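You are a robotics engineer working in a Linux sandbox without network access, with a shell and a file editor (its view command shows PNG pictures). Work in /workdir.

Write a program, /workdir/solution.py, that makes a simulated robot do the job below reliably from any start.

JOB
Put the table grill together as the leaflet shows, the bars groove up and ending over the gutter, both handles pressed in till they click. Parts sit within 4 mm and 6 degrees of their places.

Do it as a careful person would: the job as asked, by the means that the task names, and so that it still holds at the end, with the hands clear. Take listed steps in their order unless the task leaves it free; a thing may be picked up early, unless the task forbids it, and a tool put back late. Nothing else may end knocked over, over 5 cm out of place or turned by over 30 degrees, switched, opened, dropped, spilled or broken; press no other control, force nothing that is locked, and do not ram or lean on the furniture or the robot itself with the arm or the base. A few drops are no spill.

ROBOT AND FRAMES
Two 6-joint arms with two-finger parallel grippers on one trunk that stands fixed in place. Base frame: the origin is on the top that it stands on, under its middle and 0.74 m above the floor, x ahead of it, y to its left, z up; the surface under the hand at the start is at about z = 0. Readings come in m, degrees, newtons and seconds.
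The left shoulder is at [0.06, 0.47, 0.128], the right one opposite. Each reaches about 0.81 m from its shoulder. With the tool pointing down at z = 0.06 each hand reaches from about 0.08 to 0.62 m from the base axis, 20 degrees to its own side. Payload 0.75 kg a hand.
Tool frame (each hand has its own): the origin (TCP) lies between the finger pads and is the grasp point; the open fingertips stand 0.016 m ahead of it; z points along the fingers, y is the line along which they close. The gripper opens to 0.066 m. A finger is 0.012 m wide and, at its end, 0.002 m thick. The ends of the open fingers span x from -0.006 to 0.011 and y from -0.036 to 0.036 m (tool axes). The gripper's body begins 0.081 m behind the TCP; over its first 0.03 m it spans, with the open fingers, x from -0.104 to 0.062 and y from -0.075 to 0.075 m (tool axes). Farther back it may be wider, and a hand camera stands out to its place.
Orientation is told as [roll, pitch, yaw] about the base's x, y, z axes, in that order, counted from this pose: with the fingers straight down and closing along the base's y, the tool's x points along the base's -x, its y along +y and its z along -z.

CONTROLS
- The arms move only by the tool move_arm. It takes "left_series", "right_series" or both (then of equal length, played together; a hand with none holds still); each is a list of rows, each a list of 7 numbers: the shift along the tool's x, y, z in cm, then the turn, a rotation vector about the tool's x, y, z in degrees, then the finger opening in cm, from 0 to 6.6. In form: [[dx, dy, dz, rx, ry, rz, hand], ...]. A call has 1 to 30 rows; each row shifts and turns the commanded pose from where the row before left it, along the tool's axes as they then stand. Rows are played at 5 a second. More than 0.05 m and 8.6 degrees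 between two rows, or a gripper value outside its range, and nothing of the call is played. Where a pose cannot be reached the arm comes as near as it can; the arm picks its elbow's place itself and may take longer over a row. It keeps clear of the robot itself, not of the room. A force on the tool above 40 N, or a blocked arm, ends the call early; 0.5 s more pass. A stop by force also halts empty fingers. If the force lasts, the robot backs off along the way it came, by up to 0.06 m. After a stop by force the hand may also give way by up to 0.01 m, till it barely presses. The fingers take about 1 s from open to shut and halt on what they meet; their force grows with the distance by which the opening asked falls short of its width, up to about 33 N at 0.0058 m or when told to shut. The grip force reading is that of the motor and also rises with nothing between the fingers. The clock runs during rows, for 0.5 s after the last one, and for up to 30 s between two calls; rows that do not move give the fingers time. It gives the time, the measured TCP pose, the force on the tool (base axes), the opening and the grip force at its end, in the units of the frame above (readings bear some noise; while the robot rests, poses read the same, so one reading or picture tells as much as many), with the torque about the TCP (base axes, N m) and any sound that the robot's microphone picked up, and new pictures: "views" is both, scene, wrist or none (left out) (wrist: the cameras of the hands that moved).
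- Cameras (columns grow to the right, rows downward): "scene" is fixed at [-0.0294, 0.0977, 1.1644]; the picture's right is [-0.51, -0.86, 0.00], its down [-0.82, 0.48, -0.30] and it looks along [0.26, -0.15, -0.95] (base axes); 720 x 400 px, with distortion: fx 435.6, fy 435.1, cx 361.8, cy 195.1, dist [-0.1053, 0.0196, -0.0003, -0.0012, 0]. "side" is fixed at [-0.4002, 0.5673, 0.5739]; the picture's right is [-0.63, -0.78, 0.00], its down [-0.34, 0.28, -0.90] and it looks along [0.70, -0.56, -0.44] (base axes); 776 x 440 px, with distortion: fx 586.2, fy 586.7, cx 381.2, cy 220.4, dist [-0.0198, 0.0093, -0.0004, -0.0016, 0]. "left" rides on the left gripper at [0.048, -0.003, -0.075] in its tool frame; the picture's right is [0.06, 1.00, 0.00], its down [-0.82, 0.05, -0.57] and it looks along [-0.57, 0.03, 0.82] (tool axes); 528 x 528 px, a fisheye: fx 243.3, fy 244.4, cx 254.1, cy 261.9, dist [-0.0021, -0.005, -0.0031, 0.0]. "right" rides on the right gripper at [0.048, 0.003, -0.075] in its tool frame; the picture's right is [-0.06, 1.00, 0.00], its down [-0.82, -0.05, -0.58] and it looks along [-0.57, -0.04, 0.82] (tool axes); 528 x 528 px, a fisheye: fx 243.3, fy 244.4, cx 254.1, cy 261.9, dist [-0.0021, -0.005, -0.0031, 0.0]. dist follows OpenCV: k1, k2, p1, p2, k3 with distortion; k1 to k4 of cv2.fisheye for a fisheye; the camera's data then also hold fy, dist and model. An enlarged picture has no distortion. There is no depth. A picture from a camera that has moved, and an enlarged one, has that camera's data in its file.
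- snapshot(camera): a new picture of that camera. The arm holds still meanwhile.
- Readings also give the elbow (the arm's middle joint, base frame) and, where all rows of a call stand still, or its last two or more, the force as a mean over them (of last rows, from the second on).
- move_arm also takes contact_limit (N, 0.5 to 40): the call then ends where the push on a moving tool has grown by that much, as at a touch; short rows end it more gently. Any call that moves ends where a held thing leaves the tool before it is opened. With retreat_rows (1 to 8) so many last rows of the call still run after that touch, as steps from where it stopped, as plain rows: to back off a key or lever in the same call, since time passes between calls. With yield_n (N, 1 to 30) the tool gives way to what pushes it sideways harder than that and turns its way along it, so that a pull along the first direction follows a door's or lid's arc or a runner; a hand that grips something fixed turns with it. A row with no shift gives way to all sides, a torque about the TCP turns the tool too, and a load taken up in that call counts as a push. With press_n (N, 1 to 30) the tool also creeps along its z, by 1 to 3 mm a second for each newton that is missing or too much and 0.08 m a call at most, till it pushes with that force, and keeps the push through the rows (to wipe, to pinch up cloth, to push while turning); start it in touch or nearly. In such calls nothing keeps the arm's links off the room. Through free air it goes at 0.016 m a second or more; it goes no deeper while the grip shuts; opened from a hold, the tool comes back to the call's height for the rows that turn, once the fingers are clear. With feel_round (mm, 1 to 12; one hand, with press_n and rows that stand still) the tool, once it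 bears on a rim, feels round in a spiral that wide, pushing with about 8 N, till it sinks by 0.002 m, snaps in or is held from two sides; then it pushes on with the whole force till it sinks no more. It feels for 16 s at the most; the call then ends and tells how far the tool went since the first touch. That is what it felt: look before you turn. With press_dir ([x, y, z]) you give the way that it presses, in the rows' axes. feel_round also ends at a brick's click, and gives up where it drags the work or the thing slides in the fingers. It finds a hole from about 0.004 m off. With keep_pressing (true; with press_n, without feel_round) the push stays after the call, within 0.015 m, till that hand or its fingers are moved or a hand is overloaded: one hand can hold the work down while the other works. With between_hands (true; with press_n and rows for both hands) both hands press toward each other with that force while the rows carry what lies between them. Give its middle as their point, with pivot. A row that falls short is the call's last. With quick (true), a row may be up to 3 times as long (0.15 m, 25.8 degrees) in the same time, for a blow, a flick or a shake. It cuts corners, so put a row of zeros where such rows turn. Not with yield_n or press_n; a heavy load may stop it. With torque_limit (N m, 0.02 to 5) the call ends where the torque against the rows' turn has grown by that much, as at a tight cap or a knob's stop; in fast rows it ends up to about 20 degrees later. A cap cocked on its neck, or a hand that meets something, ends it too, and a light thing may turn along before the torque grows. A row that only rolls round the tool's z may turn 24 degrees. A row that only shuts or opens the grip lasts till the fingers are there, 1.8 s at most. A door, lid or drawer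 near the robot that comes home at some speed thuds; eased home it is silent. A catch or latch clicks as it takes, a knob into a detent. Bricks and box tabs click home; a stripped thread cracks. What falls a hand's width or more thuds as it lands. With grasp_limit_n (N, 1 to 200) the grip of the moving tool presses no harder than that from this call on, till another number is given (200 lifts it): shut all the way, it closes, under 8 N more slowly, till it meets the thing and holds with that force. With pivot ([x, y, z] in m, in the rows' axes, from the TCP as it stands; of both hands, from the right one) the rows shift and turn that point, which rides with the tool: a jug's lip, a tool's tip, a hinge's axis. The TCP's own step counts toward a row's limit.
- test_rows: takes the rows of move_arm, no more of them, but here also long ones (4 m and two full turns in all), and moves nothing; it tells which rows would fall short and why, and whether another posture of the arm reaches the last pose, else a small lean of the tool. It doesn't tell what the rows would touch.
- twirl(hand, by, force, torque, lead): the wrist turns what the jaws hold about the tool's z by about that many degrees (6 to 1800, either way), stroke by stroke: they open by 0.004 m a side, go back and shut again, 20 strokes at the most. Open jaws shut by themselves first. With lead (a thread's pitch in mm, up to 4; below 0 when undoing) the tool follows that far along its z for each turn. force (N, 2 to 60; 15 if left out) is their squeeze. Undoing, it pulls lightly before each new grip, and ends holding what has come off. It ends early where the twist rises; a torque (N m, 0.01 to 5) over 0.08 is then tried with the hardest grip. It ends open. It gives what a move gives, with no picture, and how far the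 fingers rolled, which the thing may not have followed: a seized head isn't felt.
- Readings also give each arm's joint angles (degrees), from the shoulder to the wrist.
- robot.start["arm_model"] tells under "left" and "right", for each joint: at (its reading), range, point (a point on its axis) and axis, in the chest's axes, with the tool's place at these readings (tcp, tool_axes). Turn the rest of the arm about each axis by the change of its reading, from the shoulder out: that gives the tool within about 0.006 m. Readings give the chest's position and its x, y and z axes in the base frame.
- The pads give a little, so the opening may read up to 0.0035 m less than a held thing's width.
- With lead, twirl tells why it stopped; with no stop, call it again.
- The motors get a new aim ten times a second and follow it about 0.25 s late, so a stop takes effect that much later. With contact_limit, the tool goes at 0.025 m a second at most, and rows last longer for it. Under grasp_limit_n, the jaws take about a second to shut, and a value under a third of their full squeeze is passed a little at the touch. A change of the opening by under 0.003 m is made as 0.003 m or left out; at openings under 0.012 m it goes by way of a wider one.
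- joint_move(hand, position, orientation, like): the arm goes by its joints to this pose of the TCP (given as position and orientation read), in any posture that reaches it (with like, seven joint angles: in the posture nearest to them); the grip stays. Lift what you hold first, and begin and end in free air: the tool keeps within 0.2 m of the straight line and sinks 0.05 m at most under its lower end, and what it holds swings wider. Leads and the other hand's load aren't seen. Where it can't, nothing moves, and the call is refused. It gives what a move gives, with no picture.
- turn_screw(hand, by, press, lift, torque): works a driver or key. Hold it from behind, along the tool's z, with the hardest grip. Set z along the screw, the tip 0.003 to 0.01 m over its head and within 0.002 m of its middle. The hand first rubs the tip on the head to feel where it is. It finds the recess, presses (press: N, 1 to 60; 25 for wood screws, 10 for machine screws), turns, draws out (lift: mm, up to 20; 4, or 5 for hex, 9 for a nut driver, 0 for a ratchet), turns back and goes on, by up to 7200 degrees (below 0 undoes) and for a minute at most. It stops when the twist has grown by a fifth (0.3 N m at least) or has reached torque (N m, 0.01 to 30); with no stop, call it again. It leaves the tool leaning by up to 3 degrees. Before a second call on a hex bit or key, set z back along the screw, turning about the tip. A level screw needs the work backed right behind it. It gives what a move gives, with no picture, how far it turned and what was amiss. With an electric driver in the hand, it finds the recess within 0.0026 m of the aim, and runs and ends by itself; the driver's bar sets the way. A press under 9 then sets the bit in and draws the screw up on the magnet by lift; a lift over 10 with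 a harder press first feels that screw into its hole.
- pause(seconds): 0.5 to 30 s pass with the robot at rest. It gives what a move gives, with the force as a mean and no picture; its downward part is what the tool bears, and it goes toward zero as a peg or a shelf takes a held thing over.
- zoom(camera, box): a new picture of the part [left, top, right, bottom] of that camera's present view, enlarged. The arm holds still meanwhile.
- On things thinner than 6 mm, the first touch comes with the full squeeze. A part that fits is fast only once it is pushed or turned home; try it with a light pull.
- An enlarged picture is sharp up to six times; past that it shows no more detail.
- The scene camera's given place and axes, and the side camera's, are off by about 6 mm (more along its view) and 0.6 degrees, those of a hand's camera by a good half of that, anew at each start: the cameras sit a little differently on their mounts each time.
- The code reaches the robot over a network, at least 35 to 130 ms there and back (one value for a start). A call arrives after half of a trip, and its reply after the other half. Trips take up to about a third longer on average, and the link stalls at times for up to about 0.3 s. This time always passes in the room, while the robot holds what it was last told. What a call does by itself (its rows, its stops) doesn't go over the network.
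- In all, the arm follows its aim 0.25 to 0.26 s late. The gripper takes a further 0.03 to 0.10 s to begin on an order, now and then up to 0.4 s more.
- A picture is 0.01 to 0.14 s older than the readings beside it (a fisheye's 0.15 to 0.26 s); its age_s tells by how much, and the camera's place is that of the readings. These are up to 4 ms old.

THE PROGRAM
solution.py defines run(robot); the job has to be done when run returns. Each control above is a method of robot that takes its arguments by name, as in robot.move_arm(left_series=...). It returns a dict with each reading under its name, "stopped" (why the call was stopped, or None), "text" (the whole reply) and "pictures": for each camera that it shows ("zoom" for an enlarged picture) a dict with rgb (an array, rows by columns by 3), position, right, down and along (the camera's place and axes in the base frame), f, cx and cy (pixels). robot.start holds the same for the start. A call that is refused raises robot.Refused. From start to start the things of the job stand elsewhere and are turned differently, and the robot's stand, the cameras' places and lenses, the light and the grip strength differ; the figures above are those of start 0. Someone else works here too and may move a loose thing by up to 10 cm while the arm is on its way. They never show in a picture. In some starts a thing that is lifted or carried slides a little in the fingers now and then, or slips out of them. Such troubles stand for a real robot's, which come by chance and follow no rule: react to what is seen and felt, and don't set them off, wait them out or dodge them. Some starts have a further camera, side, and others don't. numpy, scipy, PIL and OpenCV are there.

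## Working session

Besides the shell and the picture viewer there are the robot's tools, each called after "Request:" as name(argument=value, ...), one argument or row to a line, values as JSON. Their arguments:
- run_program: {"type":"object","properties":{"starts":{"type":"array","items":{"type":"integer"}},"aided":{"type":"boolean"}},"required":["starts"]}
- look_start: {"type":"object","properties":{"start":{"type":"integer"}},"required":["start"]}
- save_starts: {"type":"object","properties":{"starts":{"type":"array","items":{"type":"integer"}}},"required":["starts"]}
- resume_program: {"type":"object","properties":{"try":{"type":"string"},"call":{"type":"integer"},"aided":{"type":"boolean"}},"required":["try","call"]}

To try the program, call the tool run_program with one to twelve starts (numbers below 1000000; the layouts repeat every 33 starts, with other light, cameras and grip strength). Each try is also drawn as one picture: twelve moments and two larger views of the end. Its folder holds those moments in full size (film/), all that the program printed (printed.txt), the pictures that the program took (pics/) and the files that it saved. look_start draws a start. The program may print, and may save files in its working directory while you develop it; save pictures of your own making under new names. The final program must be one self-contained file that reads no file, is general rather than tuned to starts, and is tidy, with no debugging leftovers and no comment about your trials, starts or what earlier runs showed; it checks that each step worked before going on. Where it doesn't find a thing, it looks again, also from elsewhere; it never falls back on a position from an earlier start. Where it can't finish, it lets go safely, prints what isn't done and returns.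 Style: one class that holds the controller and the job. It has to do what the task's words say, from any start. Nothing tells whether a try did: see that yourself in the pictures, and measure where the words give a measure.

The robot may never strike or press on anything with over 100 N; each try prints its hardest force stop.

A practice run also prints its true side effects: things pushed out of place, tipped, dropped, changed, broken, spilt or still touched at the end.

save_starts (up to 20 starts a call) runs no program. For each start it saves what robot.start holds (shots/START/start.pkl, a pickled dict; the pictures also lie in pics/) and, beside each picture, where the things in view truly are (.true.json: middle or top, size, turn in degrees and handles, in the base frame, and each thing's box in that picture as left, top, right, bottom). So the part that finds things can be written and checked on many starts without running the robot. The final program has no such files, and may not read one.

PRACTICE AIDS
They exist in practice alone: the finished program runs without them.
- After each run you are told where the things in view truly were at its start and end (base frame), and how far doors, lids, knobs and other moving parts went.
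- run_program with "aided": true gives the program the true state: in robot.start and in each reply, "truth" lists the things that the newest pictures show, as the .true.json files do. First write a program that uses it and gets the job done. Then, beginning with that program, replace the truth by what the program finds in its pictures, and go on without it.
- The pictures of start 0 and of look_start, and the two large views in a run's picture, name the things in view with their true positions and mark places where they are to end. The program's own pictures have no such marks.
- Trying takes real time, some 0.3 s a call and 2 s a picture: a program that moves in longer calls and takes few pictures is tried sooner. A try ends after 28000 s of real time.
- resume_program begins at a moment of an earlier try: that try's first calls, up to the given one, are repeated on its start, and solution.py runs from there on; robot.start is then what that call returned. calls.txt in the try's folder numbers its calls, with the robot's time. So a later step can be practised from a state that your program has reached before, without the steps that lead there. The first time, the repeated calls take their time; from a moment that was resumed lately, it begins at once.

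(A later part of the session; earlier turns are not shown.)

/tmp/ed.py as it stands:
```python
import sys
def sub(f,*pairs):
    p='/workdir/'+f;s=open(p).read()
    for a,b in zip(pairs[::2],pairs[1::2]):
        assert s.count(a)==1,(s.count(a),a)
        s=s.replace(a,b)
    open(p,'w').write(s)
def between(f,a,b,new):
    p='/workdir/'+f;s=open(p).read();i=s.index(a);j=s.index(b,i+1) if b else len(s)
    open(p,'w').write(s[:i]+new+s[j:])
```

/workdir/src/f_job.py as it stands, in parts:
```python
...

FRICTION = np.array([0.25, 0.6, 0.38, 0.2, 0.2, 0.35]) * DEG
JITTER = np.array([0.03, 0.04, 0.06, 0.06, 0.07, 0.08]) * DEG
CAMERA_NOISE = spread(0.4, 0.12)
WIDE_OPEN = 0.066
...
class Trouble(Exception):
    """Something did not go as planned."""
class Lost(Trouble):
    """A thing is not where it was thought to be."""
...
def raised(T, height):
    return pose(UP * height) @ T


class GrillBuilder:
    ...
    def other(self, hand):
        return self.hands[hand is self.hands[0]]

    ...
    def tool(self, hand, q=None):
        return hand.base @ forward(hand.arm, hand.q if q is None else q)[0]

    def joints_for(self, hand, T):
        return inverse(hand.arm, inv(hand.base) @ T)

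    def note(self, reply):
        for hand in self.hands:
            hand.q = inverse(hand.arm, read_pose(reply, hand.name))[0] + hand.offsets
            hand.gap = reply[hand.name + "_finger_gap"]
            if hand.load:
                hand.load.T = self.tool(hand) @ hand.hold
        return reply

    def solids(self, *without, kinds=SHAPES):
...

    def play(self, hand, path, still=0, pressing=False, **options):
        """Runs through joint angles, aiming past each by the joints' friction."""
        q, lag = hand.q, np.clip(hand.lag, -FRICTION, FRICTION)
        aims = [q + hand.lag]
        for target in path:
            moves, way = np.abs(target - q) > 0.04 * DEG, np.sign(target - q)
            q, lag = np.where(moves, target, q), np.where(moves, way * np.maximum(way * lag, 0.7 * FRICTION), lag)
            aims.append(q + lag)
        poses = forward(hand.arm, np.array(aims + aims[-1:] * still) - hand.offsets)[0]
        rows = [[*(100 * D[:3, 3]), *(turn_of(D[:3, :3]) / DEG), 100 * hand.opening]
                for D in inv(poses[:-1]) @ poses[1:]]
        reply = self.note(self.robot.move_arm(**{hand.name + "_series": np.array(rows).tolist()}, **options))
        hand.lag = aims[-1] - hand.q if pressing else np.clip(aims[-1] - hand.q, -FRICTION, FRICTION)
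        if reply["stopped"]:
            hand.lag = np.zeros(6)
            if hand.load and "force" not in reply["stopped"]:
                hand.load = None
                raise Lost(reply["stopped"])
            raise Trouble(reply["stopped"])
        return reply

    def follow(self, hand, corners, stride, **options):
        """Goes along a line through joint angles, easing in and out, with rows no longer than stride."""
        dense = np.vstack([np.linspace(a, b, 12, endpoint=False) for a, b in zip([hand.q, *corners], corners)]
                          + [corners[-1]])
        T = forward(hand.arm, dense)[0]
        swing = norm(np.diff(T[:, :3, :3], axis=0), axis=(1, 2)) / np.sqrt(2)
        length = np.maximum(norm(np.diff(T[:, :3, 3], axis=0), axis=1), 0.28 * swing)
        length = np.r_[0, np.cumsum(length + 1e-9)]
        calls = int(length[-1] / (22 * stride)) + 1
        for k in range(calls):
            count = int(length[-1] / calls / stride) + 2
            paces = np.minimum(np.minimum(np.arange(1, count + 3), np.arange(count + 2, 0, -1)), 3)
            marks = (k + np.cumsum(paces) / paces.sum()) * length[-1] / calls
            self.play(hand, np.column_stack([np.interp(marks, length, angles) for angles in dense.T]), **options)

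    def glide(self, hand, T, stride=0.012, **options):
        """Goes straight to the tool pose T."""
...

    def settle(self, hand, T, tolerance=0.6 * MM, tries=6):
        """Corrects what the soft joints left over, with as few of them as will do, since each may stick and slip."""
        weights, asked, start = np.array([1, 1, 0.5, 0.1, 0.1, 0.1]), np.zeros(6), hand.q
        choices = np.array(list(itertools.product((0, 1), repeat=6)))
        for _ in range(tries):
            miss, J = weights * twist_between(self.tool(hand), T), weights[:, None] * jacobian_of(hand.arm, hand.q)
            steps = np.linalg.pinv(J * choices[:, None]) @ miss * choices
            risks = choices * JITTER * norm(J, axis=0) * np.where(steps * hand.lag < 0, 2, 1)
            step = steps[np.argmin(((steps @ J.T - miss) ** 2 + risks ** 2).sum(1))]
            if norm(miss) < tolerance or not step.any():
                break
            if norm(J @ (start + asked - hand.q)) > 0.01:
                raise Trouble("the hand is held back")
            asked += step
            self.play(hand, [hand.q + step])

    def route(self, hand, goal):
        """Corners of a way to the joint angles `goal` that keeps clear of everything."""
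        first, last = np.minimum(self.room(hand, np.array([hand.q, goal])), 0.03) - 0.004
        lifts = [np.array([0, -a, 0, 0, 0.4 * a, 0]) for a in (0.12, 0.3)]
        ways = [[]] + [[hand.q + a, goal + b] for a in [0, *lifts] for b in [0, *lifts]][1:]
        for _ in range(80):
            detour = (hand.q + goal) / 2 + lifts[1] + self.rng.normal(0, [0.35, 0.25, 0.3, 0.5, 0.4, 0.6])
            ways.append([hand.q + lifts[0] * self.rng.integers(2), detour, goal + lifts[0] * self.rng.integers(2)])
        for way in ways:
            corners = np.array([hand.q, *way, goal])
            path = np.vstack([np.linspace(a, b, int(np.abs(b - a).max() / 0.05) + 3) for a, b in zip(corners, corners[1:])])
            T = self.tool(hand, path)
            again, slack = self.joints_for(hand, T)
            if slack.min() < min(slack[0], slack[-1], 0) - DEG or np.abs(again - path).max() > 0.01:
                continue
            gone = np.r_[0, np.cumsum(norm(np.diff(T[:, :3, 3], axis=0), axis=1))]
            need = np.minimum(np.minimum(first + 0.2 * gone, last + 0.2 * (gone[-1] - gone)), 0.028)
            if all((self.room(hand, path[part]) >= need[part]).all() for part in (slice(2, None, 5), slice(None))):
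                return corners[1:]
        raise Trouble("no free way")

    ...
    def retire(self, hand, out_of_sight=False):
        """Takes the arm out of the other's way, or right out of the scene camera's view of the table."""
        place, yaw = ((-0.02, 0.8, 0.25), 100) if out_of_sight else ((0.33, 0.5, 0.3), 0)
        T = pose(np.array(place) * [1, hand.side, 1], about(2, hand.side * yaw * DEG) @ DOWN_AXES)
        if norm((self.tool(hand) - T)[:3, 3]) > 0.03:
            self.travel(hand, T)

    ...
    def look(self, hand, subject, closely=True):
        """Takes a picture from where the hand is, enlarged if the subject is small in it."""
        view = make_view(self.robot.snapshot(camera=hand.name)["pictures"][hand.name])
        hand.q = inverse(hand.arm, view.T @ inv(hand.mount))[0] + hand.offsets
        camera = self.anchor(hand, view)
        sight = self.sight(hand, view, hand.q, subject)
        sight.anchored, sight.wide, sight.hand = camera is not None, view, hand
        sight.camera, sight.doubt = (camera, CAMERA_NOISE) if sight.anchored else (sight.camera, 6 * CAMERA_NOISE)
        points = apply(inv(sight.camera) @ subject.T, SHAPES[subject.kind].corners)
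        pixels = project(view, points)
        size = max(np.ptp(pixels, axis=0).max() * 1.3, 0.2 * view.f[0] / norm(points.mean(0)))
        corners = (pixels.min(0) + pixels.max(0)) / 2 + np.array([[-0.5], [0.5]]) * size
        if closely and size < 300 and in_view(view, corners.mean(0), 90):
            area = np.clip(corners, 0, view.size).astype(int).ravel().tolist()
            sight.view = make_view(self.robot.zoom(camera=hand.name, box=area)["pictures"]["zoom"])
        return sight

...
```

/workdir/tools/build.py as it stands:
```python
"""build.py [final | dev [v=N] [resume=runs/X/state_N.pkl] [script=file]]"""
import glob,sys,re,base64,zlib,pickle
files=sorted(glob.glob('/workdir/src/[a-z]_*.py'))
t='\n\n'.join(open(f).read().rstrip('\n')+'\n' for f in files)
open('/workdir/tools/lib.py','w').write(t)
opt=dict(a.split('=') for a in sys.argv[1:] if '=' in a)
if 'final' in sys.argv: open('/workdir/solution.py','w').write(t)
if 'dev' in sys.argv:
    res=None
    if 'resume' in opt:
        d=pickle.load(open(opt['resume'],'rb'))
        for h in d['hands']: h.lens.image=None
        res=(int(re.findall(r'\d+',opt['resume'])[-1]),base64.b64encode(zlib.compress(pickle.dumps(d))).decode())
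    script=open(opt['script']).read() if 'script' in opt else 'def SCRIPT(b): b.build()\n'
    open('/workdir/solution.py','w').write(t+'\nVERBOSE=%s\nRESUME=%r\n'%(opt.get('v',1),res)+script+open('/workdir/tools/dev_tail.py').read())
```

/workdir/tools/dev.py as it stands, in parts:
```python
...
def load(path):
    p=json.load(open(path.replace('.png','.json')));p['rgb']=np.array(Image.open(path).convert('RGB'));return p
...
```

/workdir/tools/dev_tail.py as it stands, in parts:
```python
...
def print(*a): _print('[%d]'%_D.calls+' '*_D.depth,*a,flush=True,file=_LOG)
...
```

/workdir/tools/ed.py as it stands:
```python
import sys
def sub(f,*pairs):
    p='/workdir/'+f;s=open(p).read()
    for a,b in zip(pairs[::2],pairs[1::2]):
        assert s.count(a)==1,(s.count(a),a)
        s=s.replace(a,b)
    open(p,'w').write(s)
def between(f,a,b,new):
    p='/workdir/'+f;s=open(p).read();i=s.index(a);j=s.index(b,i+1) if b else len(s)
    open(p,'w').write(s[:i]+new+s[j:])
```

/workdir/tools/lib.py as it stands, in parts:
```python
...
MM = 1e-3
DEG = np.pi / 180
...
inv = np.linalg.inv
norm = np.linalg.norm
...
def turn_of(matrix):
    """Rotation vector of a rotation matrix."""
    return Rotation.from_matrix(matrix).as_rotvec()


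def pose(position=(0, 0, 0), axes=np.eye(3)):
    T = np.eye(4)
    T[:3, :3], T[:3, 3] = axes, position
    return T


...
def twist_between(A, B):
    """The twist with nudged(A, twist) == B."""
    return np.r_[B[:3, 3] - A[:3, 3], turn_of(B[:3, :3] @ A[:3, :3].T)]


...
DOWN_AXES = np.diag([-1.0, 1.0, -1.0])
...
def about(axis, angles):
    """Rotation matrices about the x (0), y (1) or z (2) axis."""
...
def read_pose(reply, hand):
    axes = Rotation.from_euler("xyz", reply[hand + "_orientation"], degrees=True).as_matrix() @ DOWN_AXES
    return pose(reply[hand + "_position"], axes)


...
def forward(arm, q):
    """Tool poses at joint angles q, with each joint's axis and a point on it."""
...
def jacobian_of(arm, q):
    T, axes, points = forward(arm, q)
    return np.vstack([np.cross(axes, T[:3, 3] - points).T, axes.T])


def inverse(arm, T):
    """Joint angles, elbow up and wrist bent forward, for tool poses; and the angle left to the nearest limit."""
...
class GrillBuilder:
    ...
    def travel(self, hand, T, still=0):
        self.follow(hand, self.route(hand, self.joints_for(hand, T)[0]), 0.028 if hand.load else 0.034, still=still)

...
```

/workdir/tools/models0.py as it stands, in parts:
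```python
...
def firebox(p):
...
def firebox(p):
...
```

Request:
resume_program(
  try="014_start0",
  call=53,
)

```text
start 0: the program ran to its end; ended at 163 s after 50 calls; force stops 0; side effects: none; picture: runs/016_start0/film.png
truly, at the start (base frame, m): grill firebox middle [0.232, -0.052, 0.051], turned 10.0 degrees; fire brick middle [0.289, -0.236, 0.01], turned -3.0 degrees; fire brick middle [0.167, -0.317, 0.01], turned 0.0 degrees; ember pan middle [0.338, -0.515, 0.01], turned -50.0 degrees; grease cup middle [0.438, -0.044, 0.017], turned 95.0 degrees; grease gutter middle [0.557, -0.311, 0.009], turned -108.0 degrees; notched rail middle [0.46, 0.25, 0.02], turned -90.0 degrees; notched rail middle [0.546, 0.283, 0.015], turned -74.0 degrees; grooved grill bar middle [0.438, 0.437, 0.009], turned -89.0 degrees; grooved grill bar middle [0.315, 0.307, 0.019], turned -90.0 degrees; grooved grill bar middle [0.315, 0.269, 0.019], turned -90.0 degrees; grooved grill bar middle [0.315, 0.231, 0.019], turned -90.0 degrees; grooved grill bar middle [0.315, 0.193, 0.019], turned -90.0 degrees; grooved grill bar middle [0.315, 0.155, 0.019], turned -90.0 degrees; wooden grill handle middle [0.522, 0.06, 0.007], turned 81.0 degrees; wooden grill handle middle [0.584, -0.125, 0.011], turned -119.0 degrees
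truly, at the end (base frame, m): grill firebox middle [0.232, -0.052, 0.051], turned 10.0 degrees; fire brick middle [0.289, -0.236, 0.01], turned -3.0 degrees; fire brick middle [0.167, -0.317, 0.01], turned 0.0 degrees; ember pan middle [0.338, -0.515, 0.01], turned -50.0 degrees; grease cup middle [0.438, -0.044, 0.017], turned 95.0 degrees; grease gutter middle [0.557, -0.311, 0.009], turned -108.0 degrees; notched rail middle [0.46, 0.25, 0.02], turned -90.0 degrees; notched rail middle [0.546, 0.283, 0.015], turned -74.0 degrees; grooved grill bar middle [0.438, 0.437, 0.009], turned -89.0 degrees; grooved grill bar middle [0.315, 0.307, 0.019], turned -90.0 degrees; grooved grill bar middle [0.315, 0.269, 0.019], turned -90.0 degrees; grooved grill bar middle [0.315, 0.231, 0.019], turned -90.0 degrees; grooved grill bar middle [0.315, 0.193, 0.019], turned -90.0 degrees; grooved grill bar middle [0.315, 0.155, 0.019], turned -90.0 degrees; wooden grill handle middle [0.522, 0.06, 0.007], turned 81.0 degrees; wooden grill handle middle [0.584, -0.125, 0.011], turned -119.0 degrees
```

```bash
cd /workdir && cut -c1-190 runs/016_start0/dev.txt
```

```text
[54] arrive [273.2  73.4 193.5] [-2.3, 2.5, -29.1] ik [-60.3   18.83  71.11  -3.26  91.   -31.28] ja [60.3 18.9 71.   3.3 91.1 31.2]
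[55] pause [273.3  73.1 193.6] [-2.3, 2.5, -29.1] ik [-60.3   18.9   70.99  -3.26  91.06 -31.29] ja [60.3 18.9 70.9  3.3 91.1 31.2]
[56] pause [273.4  72.9 193.7] [-2.3, 2.5, -29.1] ik [-60.31  18.95  70.9   -3.26  91.1  -31.29] ja [60.3 19.  70.9  3.3 91.1 31.2]
[57] pause [273.3  73.  194.1] [-2.4, 2.4, -29.1] ik [-60.3   18.82  71.02  -3.3   90.97 -31.28] ja [60.3 19.  70.8  3.3 91.1 31.2]
[58] pause [273.3  72.9 194.2] [-2.4, 2.4, -29.2] ik [-60.3   18.84  70.97  -3.3   91.01 -31.19] ja [60.3 19.  70.8  3.3 91.1 31.2]
[59] zero [273.3  72.8 194.2] [-2.4, 2.4, -29.2] ik [-60.31  18.86  70.94  -3.3   91.02 -31.19] ja [60.3 19.  70.8  3.3 91.1 31.2]
[60] zero [273.3  72.7 194.3] [-2.4, 2.4, -29.2] ik [-60.32  18.88  70.89  -3.3   91.04 -31.2 ] ja [60.3 19.  70.8  3.3 91.1 31.2]
[61] zero [273.3  72.6 194.3] [-2.4, 2.4, -29.2] ik [-60.32  18.9   70.86  -3.3   91.05 -31.21] ja [60.3 19.  70.7  3.3 91.1 31.2]
[62] zero [273.4  72.5 194.4] [-2.4, 2.4, -29.2] ik [-60.32  18.93  70.8   -3.3   91.09 -31.21] ja [60.3 19.  70.7  3.3 91.1 31.2]
[63] zero3 [273.3  72.  194.3] [-2.4, 2.3, -29.2] ik [-60.38  18.94  70.79  -3.24  90.99 -31.27] ja [60.4 19.  70.7  3.3 91.1 31.2]
[64] zero3 [273.3  71.9 194.4] [-2.4, 2.3, -29.2] ik [-60.39  18.96  70.74  -3.24  91.02 -31.27] ja [60.4 19.  70.7  3.3 91.1 31.2]
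[65] zero3 [273.3  71.8 194.4] [-2.4, 2.3, -29.2] ik [-60.39  18.98  70.71  -3.24  91.03 -31.28] ja [60.4 19.1 70.6  3.3 91.1 31.2]
[66] zero3 [273.3  71.7 194.4] [-2.4, 2.3, -29.2] ik [-60.4   19.    70.68  -3.24  91.04 -31.29] ja [60.4 19.1 70.6  3.3 91.1 31.2]
[67] tiny [273.3  71.6 194.4] [-2.4, 2.3, -29.2] ik [-60.41  19.02  70.65  -3.24  91.05 -31.29] ja [60.4 19.1 70.6  3.3 91.1 31.2]
[68] tiny [273.3  71.5 194.4] [-2.4, 2.3, -29.2] ik [-60.41  19.04  70.62  -3.24  91.06 -31.3 ] ja [60.4 19.1 70.6  3.3 91.1 31.2]
[69] tiny [273.3  71.4 194.5] [-2.4, 2.3, -29.2] ik [-60.42  19.06  70.58  -3.24  91.09 -31.31] ja [60.4 19.1 70.6  3.3 91.1 31.2]
[70] tiny [273.3  71.4 194.5] [-2.4, 2.3, -29.2] ik [-60.42  19.06  70.58  -3.24  91.09 -31.31] ja [60.4 19.1 70.6  3.3 91.1 31.2]
[71] roll.2 [273.1  71.7 194.3] [-2.3, 2.5, -29.3] ik [-60.42  19.15  70.47  -3.26  91.32 -31.21] ja [60.4 19.3 70.4  3.3 91.4 31.2]
[72] roll.2 [273.6  70.8 194.3] [-2.4, 2.3, -29.6] ik [-60.43  19.22  70.37  -3.24  91.16 -30.92] ja [60.4 19.3 70.3  3.3 91.2 30.9]
[73] roll.2 [273.6  70.6 194.4] [-2.5, 2.3, -29.6] ik [-60.4   19.22  70.35  -3.33  91.12 -30.9 ] ja [60.4 19.3 70.3  3.3 91.1 30.9]
[74] roll.2 [273.2  71.3 194.2] [-2.3, 2.5, -29.8] ik [-60.43  19.26  70.33  -3.25  91.39 -30.73] ja [60.4 19.3 70.3  3.3 91.4 30.7]
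[75] roll.2 [273.8  70.1 194.2] [-2.6, 2.2, -30.0] ik [-60.4   19.25  70.35  -3.36  90.98 -30.49] ja [60.4 19.3 70.2  3.4 91.1 30.5]
[76] roll.2 [273.3  70.7 194.3] [-2.5, 2.4, -30.2] ik [-60.41  19.26  70.31  -3.37  91.24 -30.31] ja [60.4 19.3 70.2  3.4 91.3 30.3]
[77] roll.2 [274.   70.9 194.2] [-2.3, 2.2, -30.3] ik [-60.44  19.25  70.34  -3.09  91.16 -30.23] ja [60.4 19.3 70.2  3.2 91.3 30.1]
[78] roll.2 [274.   70.9 194.2] [-2.3, 2.2, -30.3] ik [-60.44  19.25  70.34  -3.09  91.16 -30.23] ja [60.4 19.3 70.2  3.2 91.2 30.1]
[79] roll.2 [273.1  70.3 194.1] [-2.6, 2.3, -31.1] ik [-60.44  19.25  70.36  -3.39  91.11 -29.44] ja [60.4 19.4 70.2  3.4 91.2 29.4]
[80] roll.2 [273.1  70.2 194.1] [-2.6, 2.3, -31.1] ik [-60.45  19.27  70.34  -3.39  91.12 -29.45] ja [60.4 19.4 70.2  3.4 91.2 29.4]
[81] x.5 [273.1  70.2 194.2] [-2.6, 2.3, -31.1] ik [-60.45  19.27  70.32  -3.39  91.14 -29.45] ja [60.4 19.4 70.2  3.4 91.2 29.4]
[82] x.5 [273.1  70.2 194.2] [-2.6, 2.3, -31.1] ik [-60.45  19.27  70.32  -3.39  91.14 -29.45] ja [60.4 19.4 70.2  3.4 91.3 29.4]
[83] x.5 [273.1  70.1 194.2] [-2.6, 2.3, -31.1] ik [-60.46  19.29  70.29  -3.39  91.15 -29.46] ja [60.4 19.4 70.2  3.5 91.3 29.4]
[84] x.5 [273.1  70.1 194.1] [-2.6, 2.3, -31.1] ik [-60.46  19.29  70.31  -3.39  91.13 -29.45] ja [60.4 19.4 70.2  3.5 91.3 29.4]
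[85] x.5 [273.1  70.  194.1] [-2.6, 2.3, -31.1] ik [-60.46  19.31  70.28  -3.39  91.14 -29.46] ja [60.4 19.4 70.2  3.5 91.2 29.4]
[86] x.5 [273.1  70.3 193.1] [-2.6, 2.4, -31.1] ik [-60.42  19.32  70.46  -3.44  91.04 -29.42] ja [60.4 19.4 70.4  3.5 91.1 29.4]
[87] x.5 [273.   70.4 193. ] [-2.6, 2.5, -31.1] ik [-60.41  19.35  70.43  -3.49  91.13 -29.4 ] ja [60.4 19.4 70.5  3.5 91.1 29.4]
[88] x.5 [272.5  70.9 192.3] [-2.5, 2.6, -31.1] ik [-60.45  19.31  70.63  -3.45  91.1  -29.44] ja [60.4 19.4 70.6  3.5 91.1 29.4]
[89] x.5 [272.3  71.1 191.9] [-2.5, 2.6, -31.1] ik [-60.46  19.25  70.8   -3.45  90.99 -29.44] ja [60.4 19.3 70.7  3.5 91.1 29.4]
[90] x.5 [272.3  71.5 190.5] [-2.4, 2.7, -31.1] ik [-60.45  19.28  71.02  -3.42  90.88 -29.42] ja [60.4 19.3 71.   3.5 90.9 29.4]
[91] x.5s [272.1  71.7 190.3] [-2.4, 2.7, -31.1] ik [-60.46  19.22  71.15  -3.42  90.81 -29.43] ja [60.5 19.3 71.   3.5 90.9 29.3]
[92] x.5s [271.9  71.9 190.1] [-2.4, 2.8, -31.1] ik [-60.45  19.22  71.18  -3.46  90.86 -29.42] ja [60.5 19.3 71.1  3.5 90.9 29.4]
[93] x.5s [271.3  72.6 188.9] [-2.3, 2.9, -31.1] ik [-60.48  19.13  71.55  -3.43  90.72 -29.44] ja [60.5 19.2 71.5  3.5 90.7 29.4]
[94] x.5s [271.2  72.7 189. ] [-2.3, 2.9, -31.1] ik [-60.49  19.1   71.57  -3.43  90.72 -29.45] ja [60.5 19.1 71.5  3.5 90.7 29.4]
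[95] x.5s [271.   72.7 189.1] [-2.3, 2.9, -31.2] ik [-60.51  19.09  71.58  -3.43  90.74 -29.37] ja [60.5 19.1 71.5  3.5 90.7 29.4]
[96] x.5s [270.4  73.  189.2] [-2.3, 2.9, -31.2] ik [-60.56  18.97  71.74  -3.43  90.69 -29.42] ja [60.5 19.  71.7  3.5 90.7 29.4]
[97] x.5s [270.2  73.1 189.2] [-2.3, 2.9, -31.2] ik [-60.58  18.93  71.8   -3.43  90.67 -29.43] ja [60.6 19.  71.8  3.5 90.7 29.4]
[98] x.5s [269.5  74.  189.3] [-2.3, 2.9, -31.2] ik [-60.6   18.68  72.15  -3.43  90.56 -29.45] ja [60.6 18.7 72.2  3.5 90.5 29.4]
[99] x.5s [268.9  74.5 189.2] [-2.3, 2.9, -31.2] ik [-60.63  18.53  72.4   -3.43  90.46 -29.48] ja [60.6 18.6 72.4  3.5 90.5 29.4]
[100] x.5s [268.8  74.6 189.3] [-2.3, 2.9, -31.2] ik [-60.64  18.5   72.43  -3.43  90.47 -29.48] ja [60.6 18.5 72.4  3.5 90.5 29.4]
[101] [[0.232, 0.0959, 0.2656], [0.464, 0.885, -0.0378]]
[102] [[0.232, 0.0959, 0.2656], [0.464, 0.8849, -0.0378]]
[103] [[0.232, 0.0959, 0.2656], [0.4641, 0.8849, -0.0378]]
[103] END sim 163 real 34
```

```bash
cd /workdir && cat > /tmp/s_servo.py <<'EOF'
def SCRIPT(b):
    np.set_printoptions(precision=2)
    h=b.hands[0];R=b.robot
    T=pose(b.firebox.T[:3,3]+[.05,.1,.2],about(2,-.5)@DOWN_AXES)
    b.travel(h,T)
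    Z=[0,0,0,0,0,0,6.6]
    def row(x=0,r=0): return [x,0,0,0,0,r,6.6]
    for tag,rows,kw in[('.2',[row(r=.2)],{}),('.02',[row(r=.02)],{}),('.02x10',[row(r=.02)]*10,{}),('.002',[row(r=.002)],{}),('.07x3',[row(r=.07)]*3,{}),('.2+still',[row(r=.2),Z,Z],{}),('-.2x10',[row(r=-.2)]*10,{}),('2',[row(r=2)],{}),
        ('.2 cl',[row(r=.2)],dict(contact_limit=20)),('.2 yield',[row(r=.2)],dict(yield_n=30)),('.2 pivot',[row(r=.2)],dict(pivot=[0,0,-.2])),('x+-',[row(x=.05),row(x=-.05)],{})]:
        Q=[]
        for k in range(13):
            r=R.move_arm(left_series=rows,**kw);Q.append(np.r_[inverse(h.arm,read_pose(r,'left'))[0]/DEG,np.array(r['left_position'])*1000])
        d=np.diff(Q,axis=0);print(tag,'mean',d.mean(0)[5].round(2),'sd',d.std(0),'range',np.ptp(Q,axis=0))
EOF
python3 tools/build.py dev v=1 resume=runs/014_start0/state_0053.pkl script=/tmp/s_servo.py
```

```text
(no output)
```

Request:
resume_program(
  try="014_start0",
  call=53,
)

```text
start 0: the program ran to its end; ended at 302 s after 157 calls; force stops 0; side effects: none; picture: runs/017_start0/film.png
truly, at the start (base frame, m): grill firebox middle [0.232, -0.052, 0.051], turned 10.0 degrees; fire brick middle [0.289, -0.236, 0.01], turned -3.0 degrees; fire brick middle [0.167, -0.317, 0.01], turned 0.0 degrees; ember pan middle [0.338, -0.515, 0.01], turned -50.0 degrees; grease cup middle [0.438, -0.044, 0.017], turned 95.0 degrees; grease gutter middle [0.557, -0.311, 0.009], turned -108.0 degrees; notched rail middle [0.46, 0.25, 0.02], turned -90.0 degrees; notched rail middle [0.546, 0.283, 0.015], turned -74.0 degrees; grooved grill bar middle [0.438, 0.437, 0.009], turned -89.0 degrees; grooved grill bar middle [0.315, 0.307, 0.019], turned -90.0 degrees; grooved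 grill bar middle [0.315, 0.269, 0.019], turned -90.0 degrees; grooved grill bar middle [0.315, 0.231, 0.019], turned -90.0 degrees; grooved grill bar middle [0.315, 0.193, 0.019], turned -90.0 degrees; grooved grill bar middle [0.315, 0.155, 0.019], turned -90.0 degrees; wooden grill handle middle [0.522, 0.06, 0.007], turned 81.0 degrees; wooden grill handle middle [0.584, -0.125, 0.011], turned -119.0 degrees
truly, at the end (base frame, m): grill firebox middle [0.232, -0.052, 0.051], turned 10.0 degrees; fire brick middle [0.289, -0.236, 0.01], turned -3.0 degrees; fire brick middle [0.167, -0.317, 0.01], turned 0.0 degrees; ember pan middle [0.338, -0.515, 0.01], turned -50.0 degrees; grease cup middle [0.438, -0.044, 0.017], turned 95.0 degrees; grease gutter middle [0.557, -0.311, 0.009], turned -108.0 degrees; notched rail middle [0.46, 0.25, 0.02], turned -90.0 degrees; notched rail middle [0.546, 0.283, 0.015], turned -74.0 degrees; grooved grill bar middle [0.438, 0.437, 0.009], turned -89.0 degrees; grooved grill bar middle [0.315, 0.307, 0.019], turned -90.0 degrees; grooved grill bar middle [0.315, 0.269, 0.019], turned -90.0 degrees; grooved grill bar middle [0.315, 0.231, 0.019], turned -90.0 degrees; grooved grill bar middle [0.315, 0.193, 0.019], turned -90.0 degrees; grooved grill bar middle [0.315, 0.155, 0.019], turned -90.0 degrees; wooden grill handle middle [0.522, 0.06, 0.007], turned 81.0 degrees; wooden grill handle middle [0.584, -0.125, 0.011], turned -119.0 degrees
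```

```bash
cd /workdir && cut -c1-190 runs/017_start0/dev.txt | grep -v TEXT; grep TEXT runs/017_start0/dev.txt | cut -c1-250 | awk 'NR%10==1'
```

```text
[67] .2 mean 0.21 sd [0.01 0.05 0.05 0.15 0.1  0.24 0.42 0.3  0.21] range [0.07 0.33 0.45 0.28 0.3  2.54 1.   1.9  0.5 ]
[80] .02 mean 0.02 sd [0.02 0.02 0.03 0.03 0.07 0.05 0.15 0.16 0.07] range [0.06 0.07 0.09 0.09 0.22 0.3  0.5  0.6  0.3 ]
[93] .02x10 mean 0.19 sd [0.02 0.05 0.07 0.12 0.15 0.21 0.47 0.32 0.17] range [0.07 0.2  0.34 0.35 0.4  2.34 1.2  1.3  0.5 ]
[106] .002 mean 0.0 sd [0.01 0.01 0.02 0.02 0.02 0.01 0.   0.04 0.  ] range [0.04 0.03 0.05 0.09 0.06 0.04 0.   0.2  0.  ]
[119] .07x3 mean 0.22 sd [0.03 0.03 0.04 0.09 0.17 0.25 0.26 0.54 0.12] range [0.11 0.08 0.16 0.31 0.54 2.68 1.4  1.5  0.6 ]
[132] .2+still mean 0.21 sd [0.02 0.03 0.08 0.02 0.15 0.26 0.18 0.34 0.22] range [0.06 0.1  0.26 0.09 0.41 2.55 1.   0.8  1.1 ]
[145] -.2x10 mean -1.98 sd [0.01 0.02 0.04 0.12 0.11 0.25 0.5  0.39 0.11] range [ 0.05  0.06  0.18  0.3   0.45 23.73  1.2   1.4   0.8 ]
[158] 2 mean 2.02 sd [0.02 0.06 0.09 0.13 0.24 0.18 0.51 0.64 0.16] range [ 0.07  0.13  0.22  0.3   0.44 24.2   1.    1.4   0.6 ]
[171] .2 cl mean 0.2 sd [0.01 0.03 0.05 0.09 0.14 0.24 0.36 0.33 0.06] range [0.03 0.06 0.15 0.22 0.4  2.4  0.9  0.9  0.3 ]
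[184] .2 yield mean 0.21 sd [0.02 0.04 0.08 0.08 0.2  0.24 0.49 0.54 0.22] range [0.05 0.1  0.15 0.21 0.44 2.52 1.   1.   0.5 ]
[197] .2 pivot mean 0.2 sd [0.02 0.03 0.05 0.08 0.17 0.16 0.36 0.56 0.13] range [0.06 0.1  0.21 0.19 0.38 2.4  0.7  1.2  0.4 ]
[210] x+- mean 0.01 sd [0.01 0.01 0.02 0.03 0.02 0.01 0.03 0.03 0.06] range [0.06 0.03 0.1  0.1  0.09 0.06 0.1  0.1  0.3 ]
[210] END sim 302 real 118
```

```bash
cd /workdir
cat > /tmp/e1.py <<'EOF'
import sys; sys.path.insert(0,'/workdir/tools')
from ed import *
f='src/f_job.py'
sub(f,'''FRICTION = np.array([0.25, 0.6, 0.38, 0.2, 0.2, 0.35]) * DEG
JITTER = np.array([0.03, 0.04, 0.06, 0.06, 0.07, 0.08]) * DEG
''','''FRICTION = np.array([0.26, 0.58, 0.42, 0.2, 0.2, 0.35]) * DEG
''',
'''            hand.q = inverse(hand.arm, read_pose(reply, hand.name))[0] + hand.offsets
            hand.gap = reply[hand.name + "_finger_gap"]
            if hand.load:
                hand.load.T = self.tool(hand) @ hand.hold
        return reply
''','''            self.locate(hand, read_pose(reply, hand.name))
            hand.gap = reply[hand.name + "_finger_gap"]
        return reply
''',
'''    def note(self, reply):
''','''    def locate(self, hand, T):
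        """Takes in a reading of the tool's pose. The joints trail their aims by `lag`."""
        q = inverse(hand.arm, T)[0] + hand.offsets
        hand.q, hand.lag = q, hand.lag + hand.q - q
        if hand.load:
            hand.load.T = self.tool(hand) @ hand.hold

    def note(self, reply):
''',
'''        hand.q = inverse(hand.arm, view.T @ inv(hand.mount))[0] + hand.offsets
''','''        self.locate(hand, view.T @ inv(hand.mount))
''')
between(f,'    def play(self','    def follow(self','''    def send(self, hand, aims, still=0, pressing=False, turning=True, **options):
        """Gives the joints one aim after another."""
        poses = forward(hand.arm, np.array([hand.q + hand.lag, *aims]) - hand.offsets)[0]
        rows = [[*(100 * D[:3, 3]), *(turning * turn_of(D[:3, :3]) / DEG), 100 * hand.opening]
                for D in inv(poses[:-1]) @ poses[1:]] + [[0, 0, 0, 0, 0, 0, 100 * hand.opening]] * still
        reply = self.robot.move_arm(**{hand.name + "_series": np.array(rows).tolist()}, **options)
        hand.lag = aims[-1] - hand.q if len(aims) else hand.lag
        self.note(reply)
        if not pressing:
            hand.lag = np.clip(hand.lag, -FRICTION, FRICTION)
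        if reply["stopped"]:
            hand.lag = np.zeros(6)
            if hand.load and "force" not in reply["stopped"]:
                hand.load = None
                raise Lost(reply["stopped"])
            raise Trouble(reply["stopped"])
        return reply

    def play(self, hand, path, **options):
        """Runs through joint angles, aiming past each by the joints' friction."""
        q, lag, aims = hand.q, np.clip(hand.lag, -FRICTION, FRICTION), []
        for target in path:
            moves, way = np.abs(target - q) > 0.05 * DEG, np.sign(target - q)
            q, lag = np.where(moves, target, q), np.where(moves, way * np.maximum(way * lag, 0.8 * FRICTION), lag)
            aims.append(q + lag)
        return self.send(hand, aims, **options)

''')
between(f,'    def settle(self','    def route(self','''    def settle(self, hand, T, tolerance=1.2 * MM, tries=3):
        """Corrects what the soft joints left over. Rows that turn are coarse, so it only shifts where that will do."""
        weights, pushed = np.array([1, 1, 0.3, 0.04, 0.04, 0.08]), 0
        for _ in range(tries):
            miss, J = twist_between(self.tool(hand), T), jacobian_of(hand.arm, hand.q)
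            pushed += miss[:3]
            if norm(weights * miss) < tolerance:
                break
            if norm(pushed) > 0.016:
                raise Trouble("the hand is held back")
            shift, joints = np.zeros(3), inv(J)[:, :3].T
            for width in (3 * MM, 0.8 * MM, 0.2 * MM):
                shifts = shift + self.rng.normal(0, width, (2000, 3))
                lags = hand.lag + shifts @ joints
                moves = lags - np.clip(lags, -FRICTION, FRICTION)
                left = norm(weights * (moves @ J.T - miss), axis=1) + 0.04 * norm(shifts, axis=1)
                shift = shifts[left.argmin()]
            if left.min() < 0.7 * MM:
                self.send(hand, [hand.q + hand.lag + shift @ joints], turning=False)
            else:
                self.play(hand, [self.joints_for(hand, T)[0]])

''')
EOF
python3 /tmp/e1.py; cat > /tmp/s_servo.py <<'EOF'
def SCRIPT(b):
    rec=[];res=[]
    op=b.send
    def send(hand,aims,**kw):
        q0,l0,T0=hand.q.copy(),hand.lag.copy(),b.tool(hand)
        r=op(hand,aims,**kw)
        rec.append((hand.name,len(aims),kw.get('turning',True),q0,l0,np.array(aims[-1]) if len(aims) else q0+l0,hand.q.copy(),hand.lag.copy(),b.tool(hand)))
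        return r
    b.send=send
    rng=np.random.default_rng(1)
    W=np.array([1, 1, 0.3, 0.04, 0.04, 0.08])
    for h in b.hands:
        b.retire(b.other(h));n=0
        while n<9:
            T=pose(b.firebox.T[:3,3]+[rng.uniform(-.1,.1),rng.uniform(-.1,.1),.16],about(2,rng.uniform(-2,2))@about(1,rng.uniform(-.5,.5))@DOWN_AXES)
            if min(b.joints_for(h,X)[1] for X in(T,raised(T,.04)))<.1: continue
            n+=1
            b.travel(h,raised(T,.04))
            b.glide(h,raised(T,.006),.008);k=len(rec)
            b.settle(h,raised(T,.003),.0004,1)
            b.settle(h,T,.0004,7);m=twist_between(T,b.tool(h))
            s=' '.join('%s%.1f'%('R' if r[2] else 't',norm((r[-1]-T)[:2,3])*1000) for r in rec[k-1:])
            b.settle(h,raised(T,-.003),.0004,1);m2=twist_between(T,b.tool(h))
            print(h.name[0],s,'|',m[:3]*1000,m[3:]/DEG,'then','R' if rec[-1][2] else 't',m2[:3]*1000,m2[3:]/DEG)
    pickle.dump(rec,open('rec.pkl','wb'))
EOF
python3 tools/build.py dev v=1 resume=runs/014_start0/state_0053.pkl script=/tmp/s_servo.py
```

```text
(no output)
```

Request:
resume_program(
  try="014_start0",
  call=53,
)

```text
start 0: the program ran to its end; ended at 336 s after 191 calls; force stops 0; side effects: none; picture: runs/018_start0/film.png
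truly, at the start (base frame, m): grill firebox middle [0.232, -0.052, 0.051], turned 10.0 degrees; fire brick middle [0.289, -0.236, 0.01], turned -3.0 degrees; fire brick middle [0.167, -0.317, 0.01], turned 0.0 degrees; ember pan middle [0.338, -0.515, 0.01], turned -50.0 degrees; grease cup middle [0.438, -0.044, 0.017], turned 95.0 degrees; grease gutter middle [0.557, -0.311, 0.009], turned -108.0 degrees; notched rail middle [0.46, 0.25, 0.02], turned -90.0 degrees; notched rail middle [0.546, 0.283, 0.015], turned -74.0 degrees; grooved grill bar middle [0.438, 0.437, 0.009], turned -89.0 degrees; grooved grill bar middle [0.315, 0.307, 0.019], turned -90.0 degrees; grooved grill bar middle [0.315, 0.269, 0.019], turned -90.0 degrees; grooved grill bar middle [0.315, 0.231, 0.019], turned -90.0 degrees; grooved grill bar middle [0.315, 0.193, 0.019], turned -90.0 degrees; grooved grill bar middle [0.315, 0.155, 0.019], turned -90.0 degrees; wooden grill handle middle [0.522, 0.06, 0.007], turned 81.0 degrees; wooden grill handle middle [0.584, -0.125, 0.011], turned -119.0 degrees
truly, at the end (base frame, m): grill firebox middle [0.232, -0.052, 0.051], turned 10.0 degrees; fire brick middle [0.289, -0.236, 0.01], turned -3.0 degrees; fire brick middle [0.167, -0.317, 0.01], turned 0.0 degrees; ember pan middle [0.338, -0.515, 0.01], turned -50.0 degrees; grease cup middle [0.438, -0.044, 0.017], turned 95.0 degrees; grease gutter middle [0.557, -0.311, 0.009], turned -108.0 degrees; notched rail middle [0.46, 0.25, 0.02], turned -90.0 degrees; notched rail middle [0.546, 0.283, 0.015], turned -74.0 degrees; grooved grill bar middle [0.438, 0.437, 0.009], turned -89.0 degrees; grooved grill bar middle [0.315, 0.307, 0.019], turned -90.0 degrees; grooved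 grill bar middle [0.315, 0.269, 0.019], turned -90.0 degrees; grooved grill bar middle [0.315, 0.231, 0.019], turned -90.0 degrees; grooved grill bar middle [0.315, 0.193, 0.019], turned -90.0 degrees; grooved grill bar middle [0.315, 0.155, 0.019], turned -90.0 degrees; wooden grill handle middle [0.522, 0.06, 0.007], turned 81.0 degrees; wooden grill handle middle [0.584, -0.125, 0.011], turned -119.0 degrees
```

```bash
cd /workdir && cut -c1-190 runs/018_start0/dev.txt
```

```text
[64] l R3.9 t2.0 t1.1 t0.1 t0.4 t0.9 t0.5 t0.5 t0.5 | [ 0.5 -0.2 -0.3] [ 0.5 -0.1 -0.1] then t [ 0.8 -1.6 -1.4] [ 0.1 -0.2 -0.1]
[75] l R0.7 t1.1 t1.4 t1.1 t1.2 R0.9 R1.1 R0.4 t0.4 | [-0.2  0.3  0.5] [-0.4  0.2  0.3] then R [ 0.7 -0.9  0.9] [-0.7 -0.2 -0.5]
[86] l R2.1 t1.6 t1.0 t1.4 R2.2 t0.8 t0.7 t0.7 t0.4 | [-0.3  0.3 -0.2] [-0.1  0.2 -0.5] then R [ 0.8 -2.  -0.3] [-0.8 -0.1 -0.2]
[97] l R1.1 R1.5 t0.7 t0.9 t1.6 R1.5 t1.6 t0.2 t0.2 | [0.1 0.2 0.2] [-0.5 -0.  -0.2] then R [ 0.1  0.8 -2.1] [-0.1 -0.  -0. ]
[108] l R2.3 t1.1 t0.7 R0.2 t2.4 t1.3 t0.6 t2.2 t0.8 | [ 0.7 -0.5 -0.4] [-0.3  0.   0.1] then t [ 0.8  0.1 -2.9] [-0.  -0.1  0.3]
[119] l R2.1 R0.6 t1.1 t0.5 t1.3 t2.0 t1.4 t1.8 R1.4 | [-0.5  1.3  0.3] [-0.  -0.   0.2] then t [-0.6 -1.2 -0.8] [-0.6 -0.  -0.2]
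[130] l R0.7 t0.5 t0.4 t0.4 t0.5 t0.7 t0.6 t0.5 t0.5 | [-0.1  0.5  0. ] [-0.4  0.3 -0. ] then t [ 0.3 -0.7  0.6] [-0.6  0.2 -0.1]
[138] l R2.0 t1.0 t0.4 t0.8 t1.1 t0.1 | [-0.  -0.1 -0.4] [-0.  -0.   0.1] then t [ 0.4 -1.3 -2. ] [0.2 0.  0.1]
[149] l R1.3 t0.6 t0.8 t0.6 t0.7 t0.9 t0.6 t0.5 t0.3 | [ 0.1  0.3 -0.8] [0.6 0.4 0.1] then t [ 0.6 -1.7 -0.4] [-0.1  0.1 -0. ]
[161] r R2.5 t1.0 t0.5 t0.4 t0.2 t0.4 R0.4 t1.5 t0.6 | [-0.2 -0.5  0.9] [-0.7  0.2 -0.1] then t [ 0.3  0.8 -1.3] [-0.2  0.  -0.2]
[172] r R2.8 t0.4 t0.6 t0.7 t1.3 t0.6 t0.7 R1.2 t0.7 | [ 0.   0.7 -1.8] [0.  0.4 0. ] then t [-0.4  0.1 -1.5] [0.  0.4 0. ]
[183] r R0.5 R1.0 t1.0 t1.0 t0.5 t0.7 t1.4 t0.9 t0.5 | [-0.3 -0.5 -1.1] [-0.6  0.2 -0.1] then t [-0.1  0.6 -3.1] [-0.7  0.3 -0.1]
[194] r R1.1 t0.3 t0.5 t0.4 t0.5 t0.8 t0.5 t1.0 t1.1 | [ 1.  -0.4 -0.8] [-0.5  0.1 -0. ] then t [ 0.7  1.2 -1.6] [-0.1 -0.  -0.1]
[200] r R1.0 t1.0 t0.5 t0.1 | [ 0.1  0.1 -0.3] [ 0.4 -0.1 -0.1] then t [-0.1  0.2 -3.6] [0.  0.1 0. ]
[211] r R1.7 t0.8 t0.9 t0.7 t0.9 t1.8 R0.8 t1.8 t0.1 | [0.1 0.1 0.6] [0.8 0.  0.2] then R [ 1.2 -1.6 -3.1] [-0.1  0.1 -0.5]
[222] r R1.8 R0.9 t0.5 t0.5 t0.5 t0.5 t0.6 R0.8 t0.9 | [-0.8 -0.4 -0.8] [-0.3  0.   0.1] then R [ 1.1  1.7 -1.5] [ 0.4 -0.3  0.1]
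[233] r R2.1 R0.5 t0.3 t0.5 t1.2 t1.0 t0.8 t0.7 t0.8 | [0.6 0.6 0.6] [ 0.  -0.   0.1] then t [ 1.3  2.  -0.3] [ 0.4 -0.2 -0.1]
[244] r R1.2 t0.3 t0.8 t0.4 t1.3 t1.2 t1.0 t1.5 t0.5 | [0.2 0.5 0.5] [ 0.1 -0.  -0. ] then t [ 0.4  0.2 -3.8] [ 0. -0. -0.]
[244] END sim 336 real 167
```

```bash
cd /workdir && cat > /tmp/an.py <<'EOF'
import pickle,numpy as np,sys
np.set_printoptions(precision=2,suppress=True,linewidth=220)
rec=pickle.load(open(sys.argv[1]+'/rec.pkl','rb'));D=np.pi/180
F=np.array([0.26, 0.58, 0.42, 0.2, 0.2, 0.35])
n=0
for name,k,turn,q0,l0,aim,q1,l1,T in rec[48:82]:
    if k!=1: print('--');continue
    lag=(aim-q0)/D;pred=lag-np.clip(lag,-F,F)
    print('R' if turn else 't',' | '.join('%5.2f %5.2f %5.2f'%(l0[j]/D,(aim-q0-l0)[j]/D,(q1-q0)[j]/D) for j in(0,1,2,4)))
for j in range(6):
    a=np.array([(l0[j]/D,(aim-q0)[j]/D,(q1-q0)[j]/D) for name,k,turn,q0,l0,aim,q1,l1,T in rec if k==1 and not turn])
    s=np.sign(a[:,1]);x=np.abs(a[:,1])/F[j];y=a[:,2]*s
    bins=[0,.4,.7,.9,1.1,1.3,1.6,2,9]
    print(j,' '.join('[%.1f n%d %.2f±%.2f]'%(u,m.sum(),(y-np.maximum(x-1,0)*F[j])[m].mean(),(y-np.maximum(x-1,0)*F[j])[m].std()) for u,v in zip(bins,bins[1:]) for m in[(x>=u)&(x<v)] if m.sum()>2))
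EOF
python3 /tmp/an.py runs/018_start0
```

```text
R  0.26 -0.56  0.02 | -0.58 -0.36 -0.08 |  0.03  0.40  0.42 |  0.02 -0.57 -0.58
t -0.26 -0.00 -0.04 | -0.58  0.22 -0.19 |  0.00 -1.06  0.08 |  0.03  0.77  0.47
t -0.22 -0.03  0.05 | -0.18  0.61 -0.04 | -0.42 -0.61 -0.29 |  0.20 -0.00  0.02
t -0.26 -0.02 -0.01 |  0.47  0.28 -0.02 | -0.42 -0.41 -0.54 |  0.18  0.11  0.03
t -0.26 -0.01 -0.03 |  0.58 -0.38  0.04 | -0.28  1.14 -0.07 |  0.20 -0.70 -0.40
t -0.25  0.09  0.02 |  0.16 -0.43 -0.05 |  0.42  0.58  0.58 | -0.10 -0.10 -0.20
t -0.18 -0.13 -0.04 | -0.21 -0.01 -0.01 |  0.42  0.43  0.45 |  0.00 -0.43 -0.39
--
--
R  0.26  0.22  0.04 | -0.58  0.00 -0.23 |  0.42  0.97  1.19 | -0.20 -0.56 -0.76
t  0.26  0.10 -0.04 | -0.35  0.08  0.03 |  0.20  0.90  0.64 | -0.00 -0.93 -0.71
t  0.26  0.12  0.12 | -0.31 -0.06 -0.02 |  0.42  0.09  0.38 | -0.20 -0.08 -0.30
t  0.26  0.03  0.12 | -0.34  0.41 -0.04 |  0.13 -0.81  0.01 |  0.02  0.34  0.16
t  0.17  0.09  0.13 |  0.10  0.26 -0.03 | -0.42 -0.29  0.00 |  0.20 -0.00  0.02
t  0.12 -0.55 -0.00 |  0.39  0.46  0.04 | -0.42 -0.59 -0.56 |  0.17  0.35  0.08
t -0.26 -0.16 -0.01 |  0.58 -0.49  0.07 | -0.42  1.07 -0.11 |  0.20 -0.47 -0.18
R -0.26 -0.14 -0.21 |  0.02  0.67  0.01 |  0.42 -0.88  0.19 | -0.09  0.89  0.68
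t -0.18  0.53  0.01 |  0.58 -0.19  0.06 | -0.42  1.40  0.14 |  0.12 -1.32 -0.87
--
--
t -0.26 -0.07 -0.02 | -0.46 -0.01 -0.05 |  0.42  0.77  0.77 | -0.13 -0.73 -0.81
t -0.26 -0.05 -0.01 | -0.42  0.11 -0.05 |  0.42  0.66  0.78 | -0.05 -0.74 -0.71
t -0.26 -0.04 -0.01 | -0.26 -0.03 -0.01 |  0.30  0.08  0.17 | -0.08 -0.04 -0.16
t -0.26 -0.02 -0.01 | -0.27  0.50 -0.02 |  0.21 -0.81  0.01 |  0.03  0.31  0.03
t -0.26 -0.02 -0.01 |  0.25  0.09  0.02 | -0.42 -0.14 -0.05 |  0.20  0.06  0.13
t -0.26 -0.01 -0.00 |  0.32  0.09  0.02 | -0.42 -0.16 -0.06 |  0.13  0.08  0.05
t -0.26  0.02 -0.00 |  0.39  0.25  0.02 | -0.42 -0.15 -0.05 |  0.16 -0.11  0.03
t -0.24 -0.00  0.01 |  0.58  0.06 -0.07 | -0.42 -0.12  0.06 |  0.02  0.06 -0.09
t -0.26  0.04 -0.01 |  0.58  0.39  0.11 | -0.42 -0.07 -0.28 |  0.16 -0.32 -0.03
--
--
t  0.26  0.08  0.11 |  0.58 -0.11  0.07 |  0.42  1.18  1.09 | -0.02 -1.01 -1.02
t  0.23  0.03  0.05 |  0.40  0.05 -0.02 |  0.42  0.59  0.72 | -0.02 -0.61 -0.59
t  0.21 -0.51 -0.02 |  0.47  0.25  0.07 |  0.29 -0.94  0.10 | -0.04  0.52  0.09
0 [0.4 n10 0.01±0.02] [0.7 n12 0.01±0.02] [0.9 n31 0.02±0.04] [1.1 n38 -0.02±0.05] [1.3 n29 -0.05±0.06] [1.6 n11 -0.11±0.07]
1 [0.0 n20 -0.00±0.04] [0.4 n35 0.02±0.05] [0.7 n23 0.03±0.06] [0.9 n17 0.03±0.07] [1.1 n19 -0.00±0.11] [1.3 n9 -0.07±0.13] [1.6 n10 -0.19±0.18]
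2 [0.0 n7 0.02±0.07] [0.4 n3 -0.09±0.02] [0.9 n16 0.07±0.14] [1.1 n15 0.01±0.16] [1.3 n27 -0.12±0.12] [1.6 n25 -0.15±0.17] [2.0 n38 -0.11±0.21]
3 [0.0 n38 0.02±0.06] [0.4 n24 0.01±0.06] [0.7 n14 -0.01±0.09] [0.9 n41 0.01±0.04] [1.1 n13 -0.02±0.05]
4 [0.0 n10 0.01±0.05] [0.4 n17 0.01±0.08] [0.7 n6 0.02±0.04] [0.9 n17 0.06±0.09] [1.1 n6 0.10±0.22] [1.3 n13 0.05±0.11] [1.6 n16 0.03±0.09] [2.0 n48 0.03±0.15]
5 [0.0 n20 -0.03±0.10] [0.4 n25 0.00±0.09] [0.7 n15 0.05±0.07] [0.9 n22 0.06±0.09] [1.1 n30 0.01±0.13] [1.3 n11 -0.05±0.11] [1.6 n8 -0.06±0.13]
```

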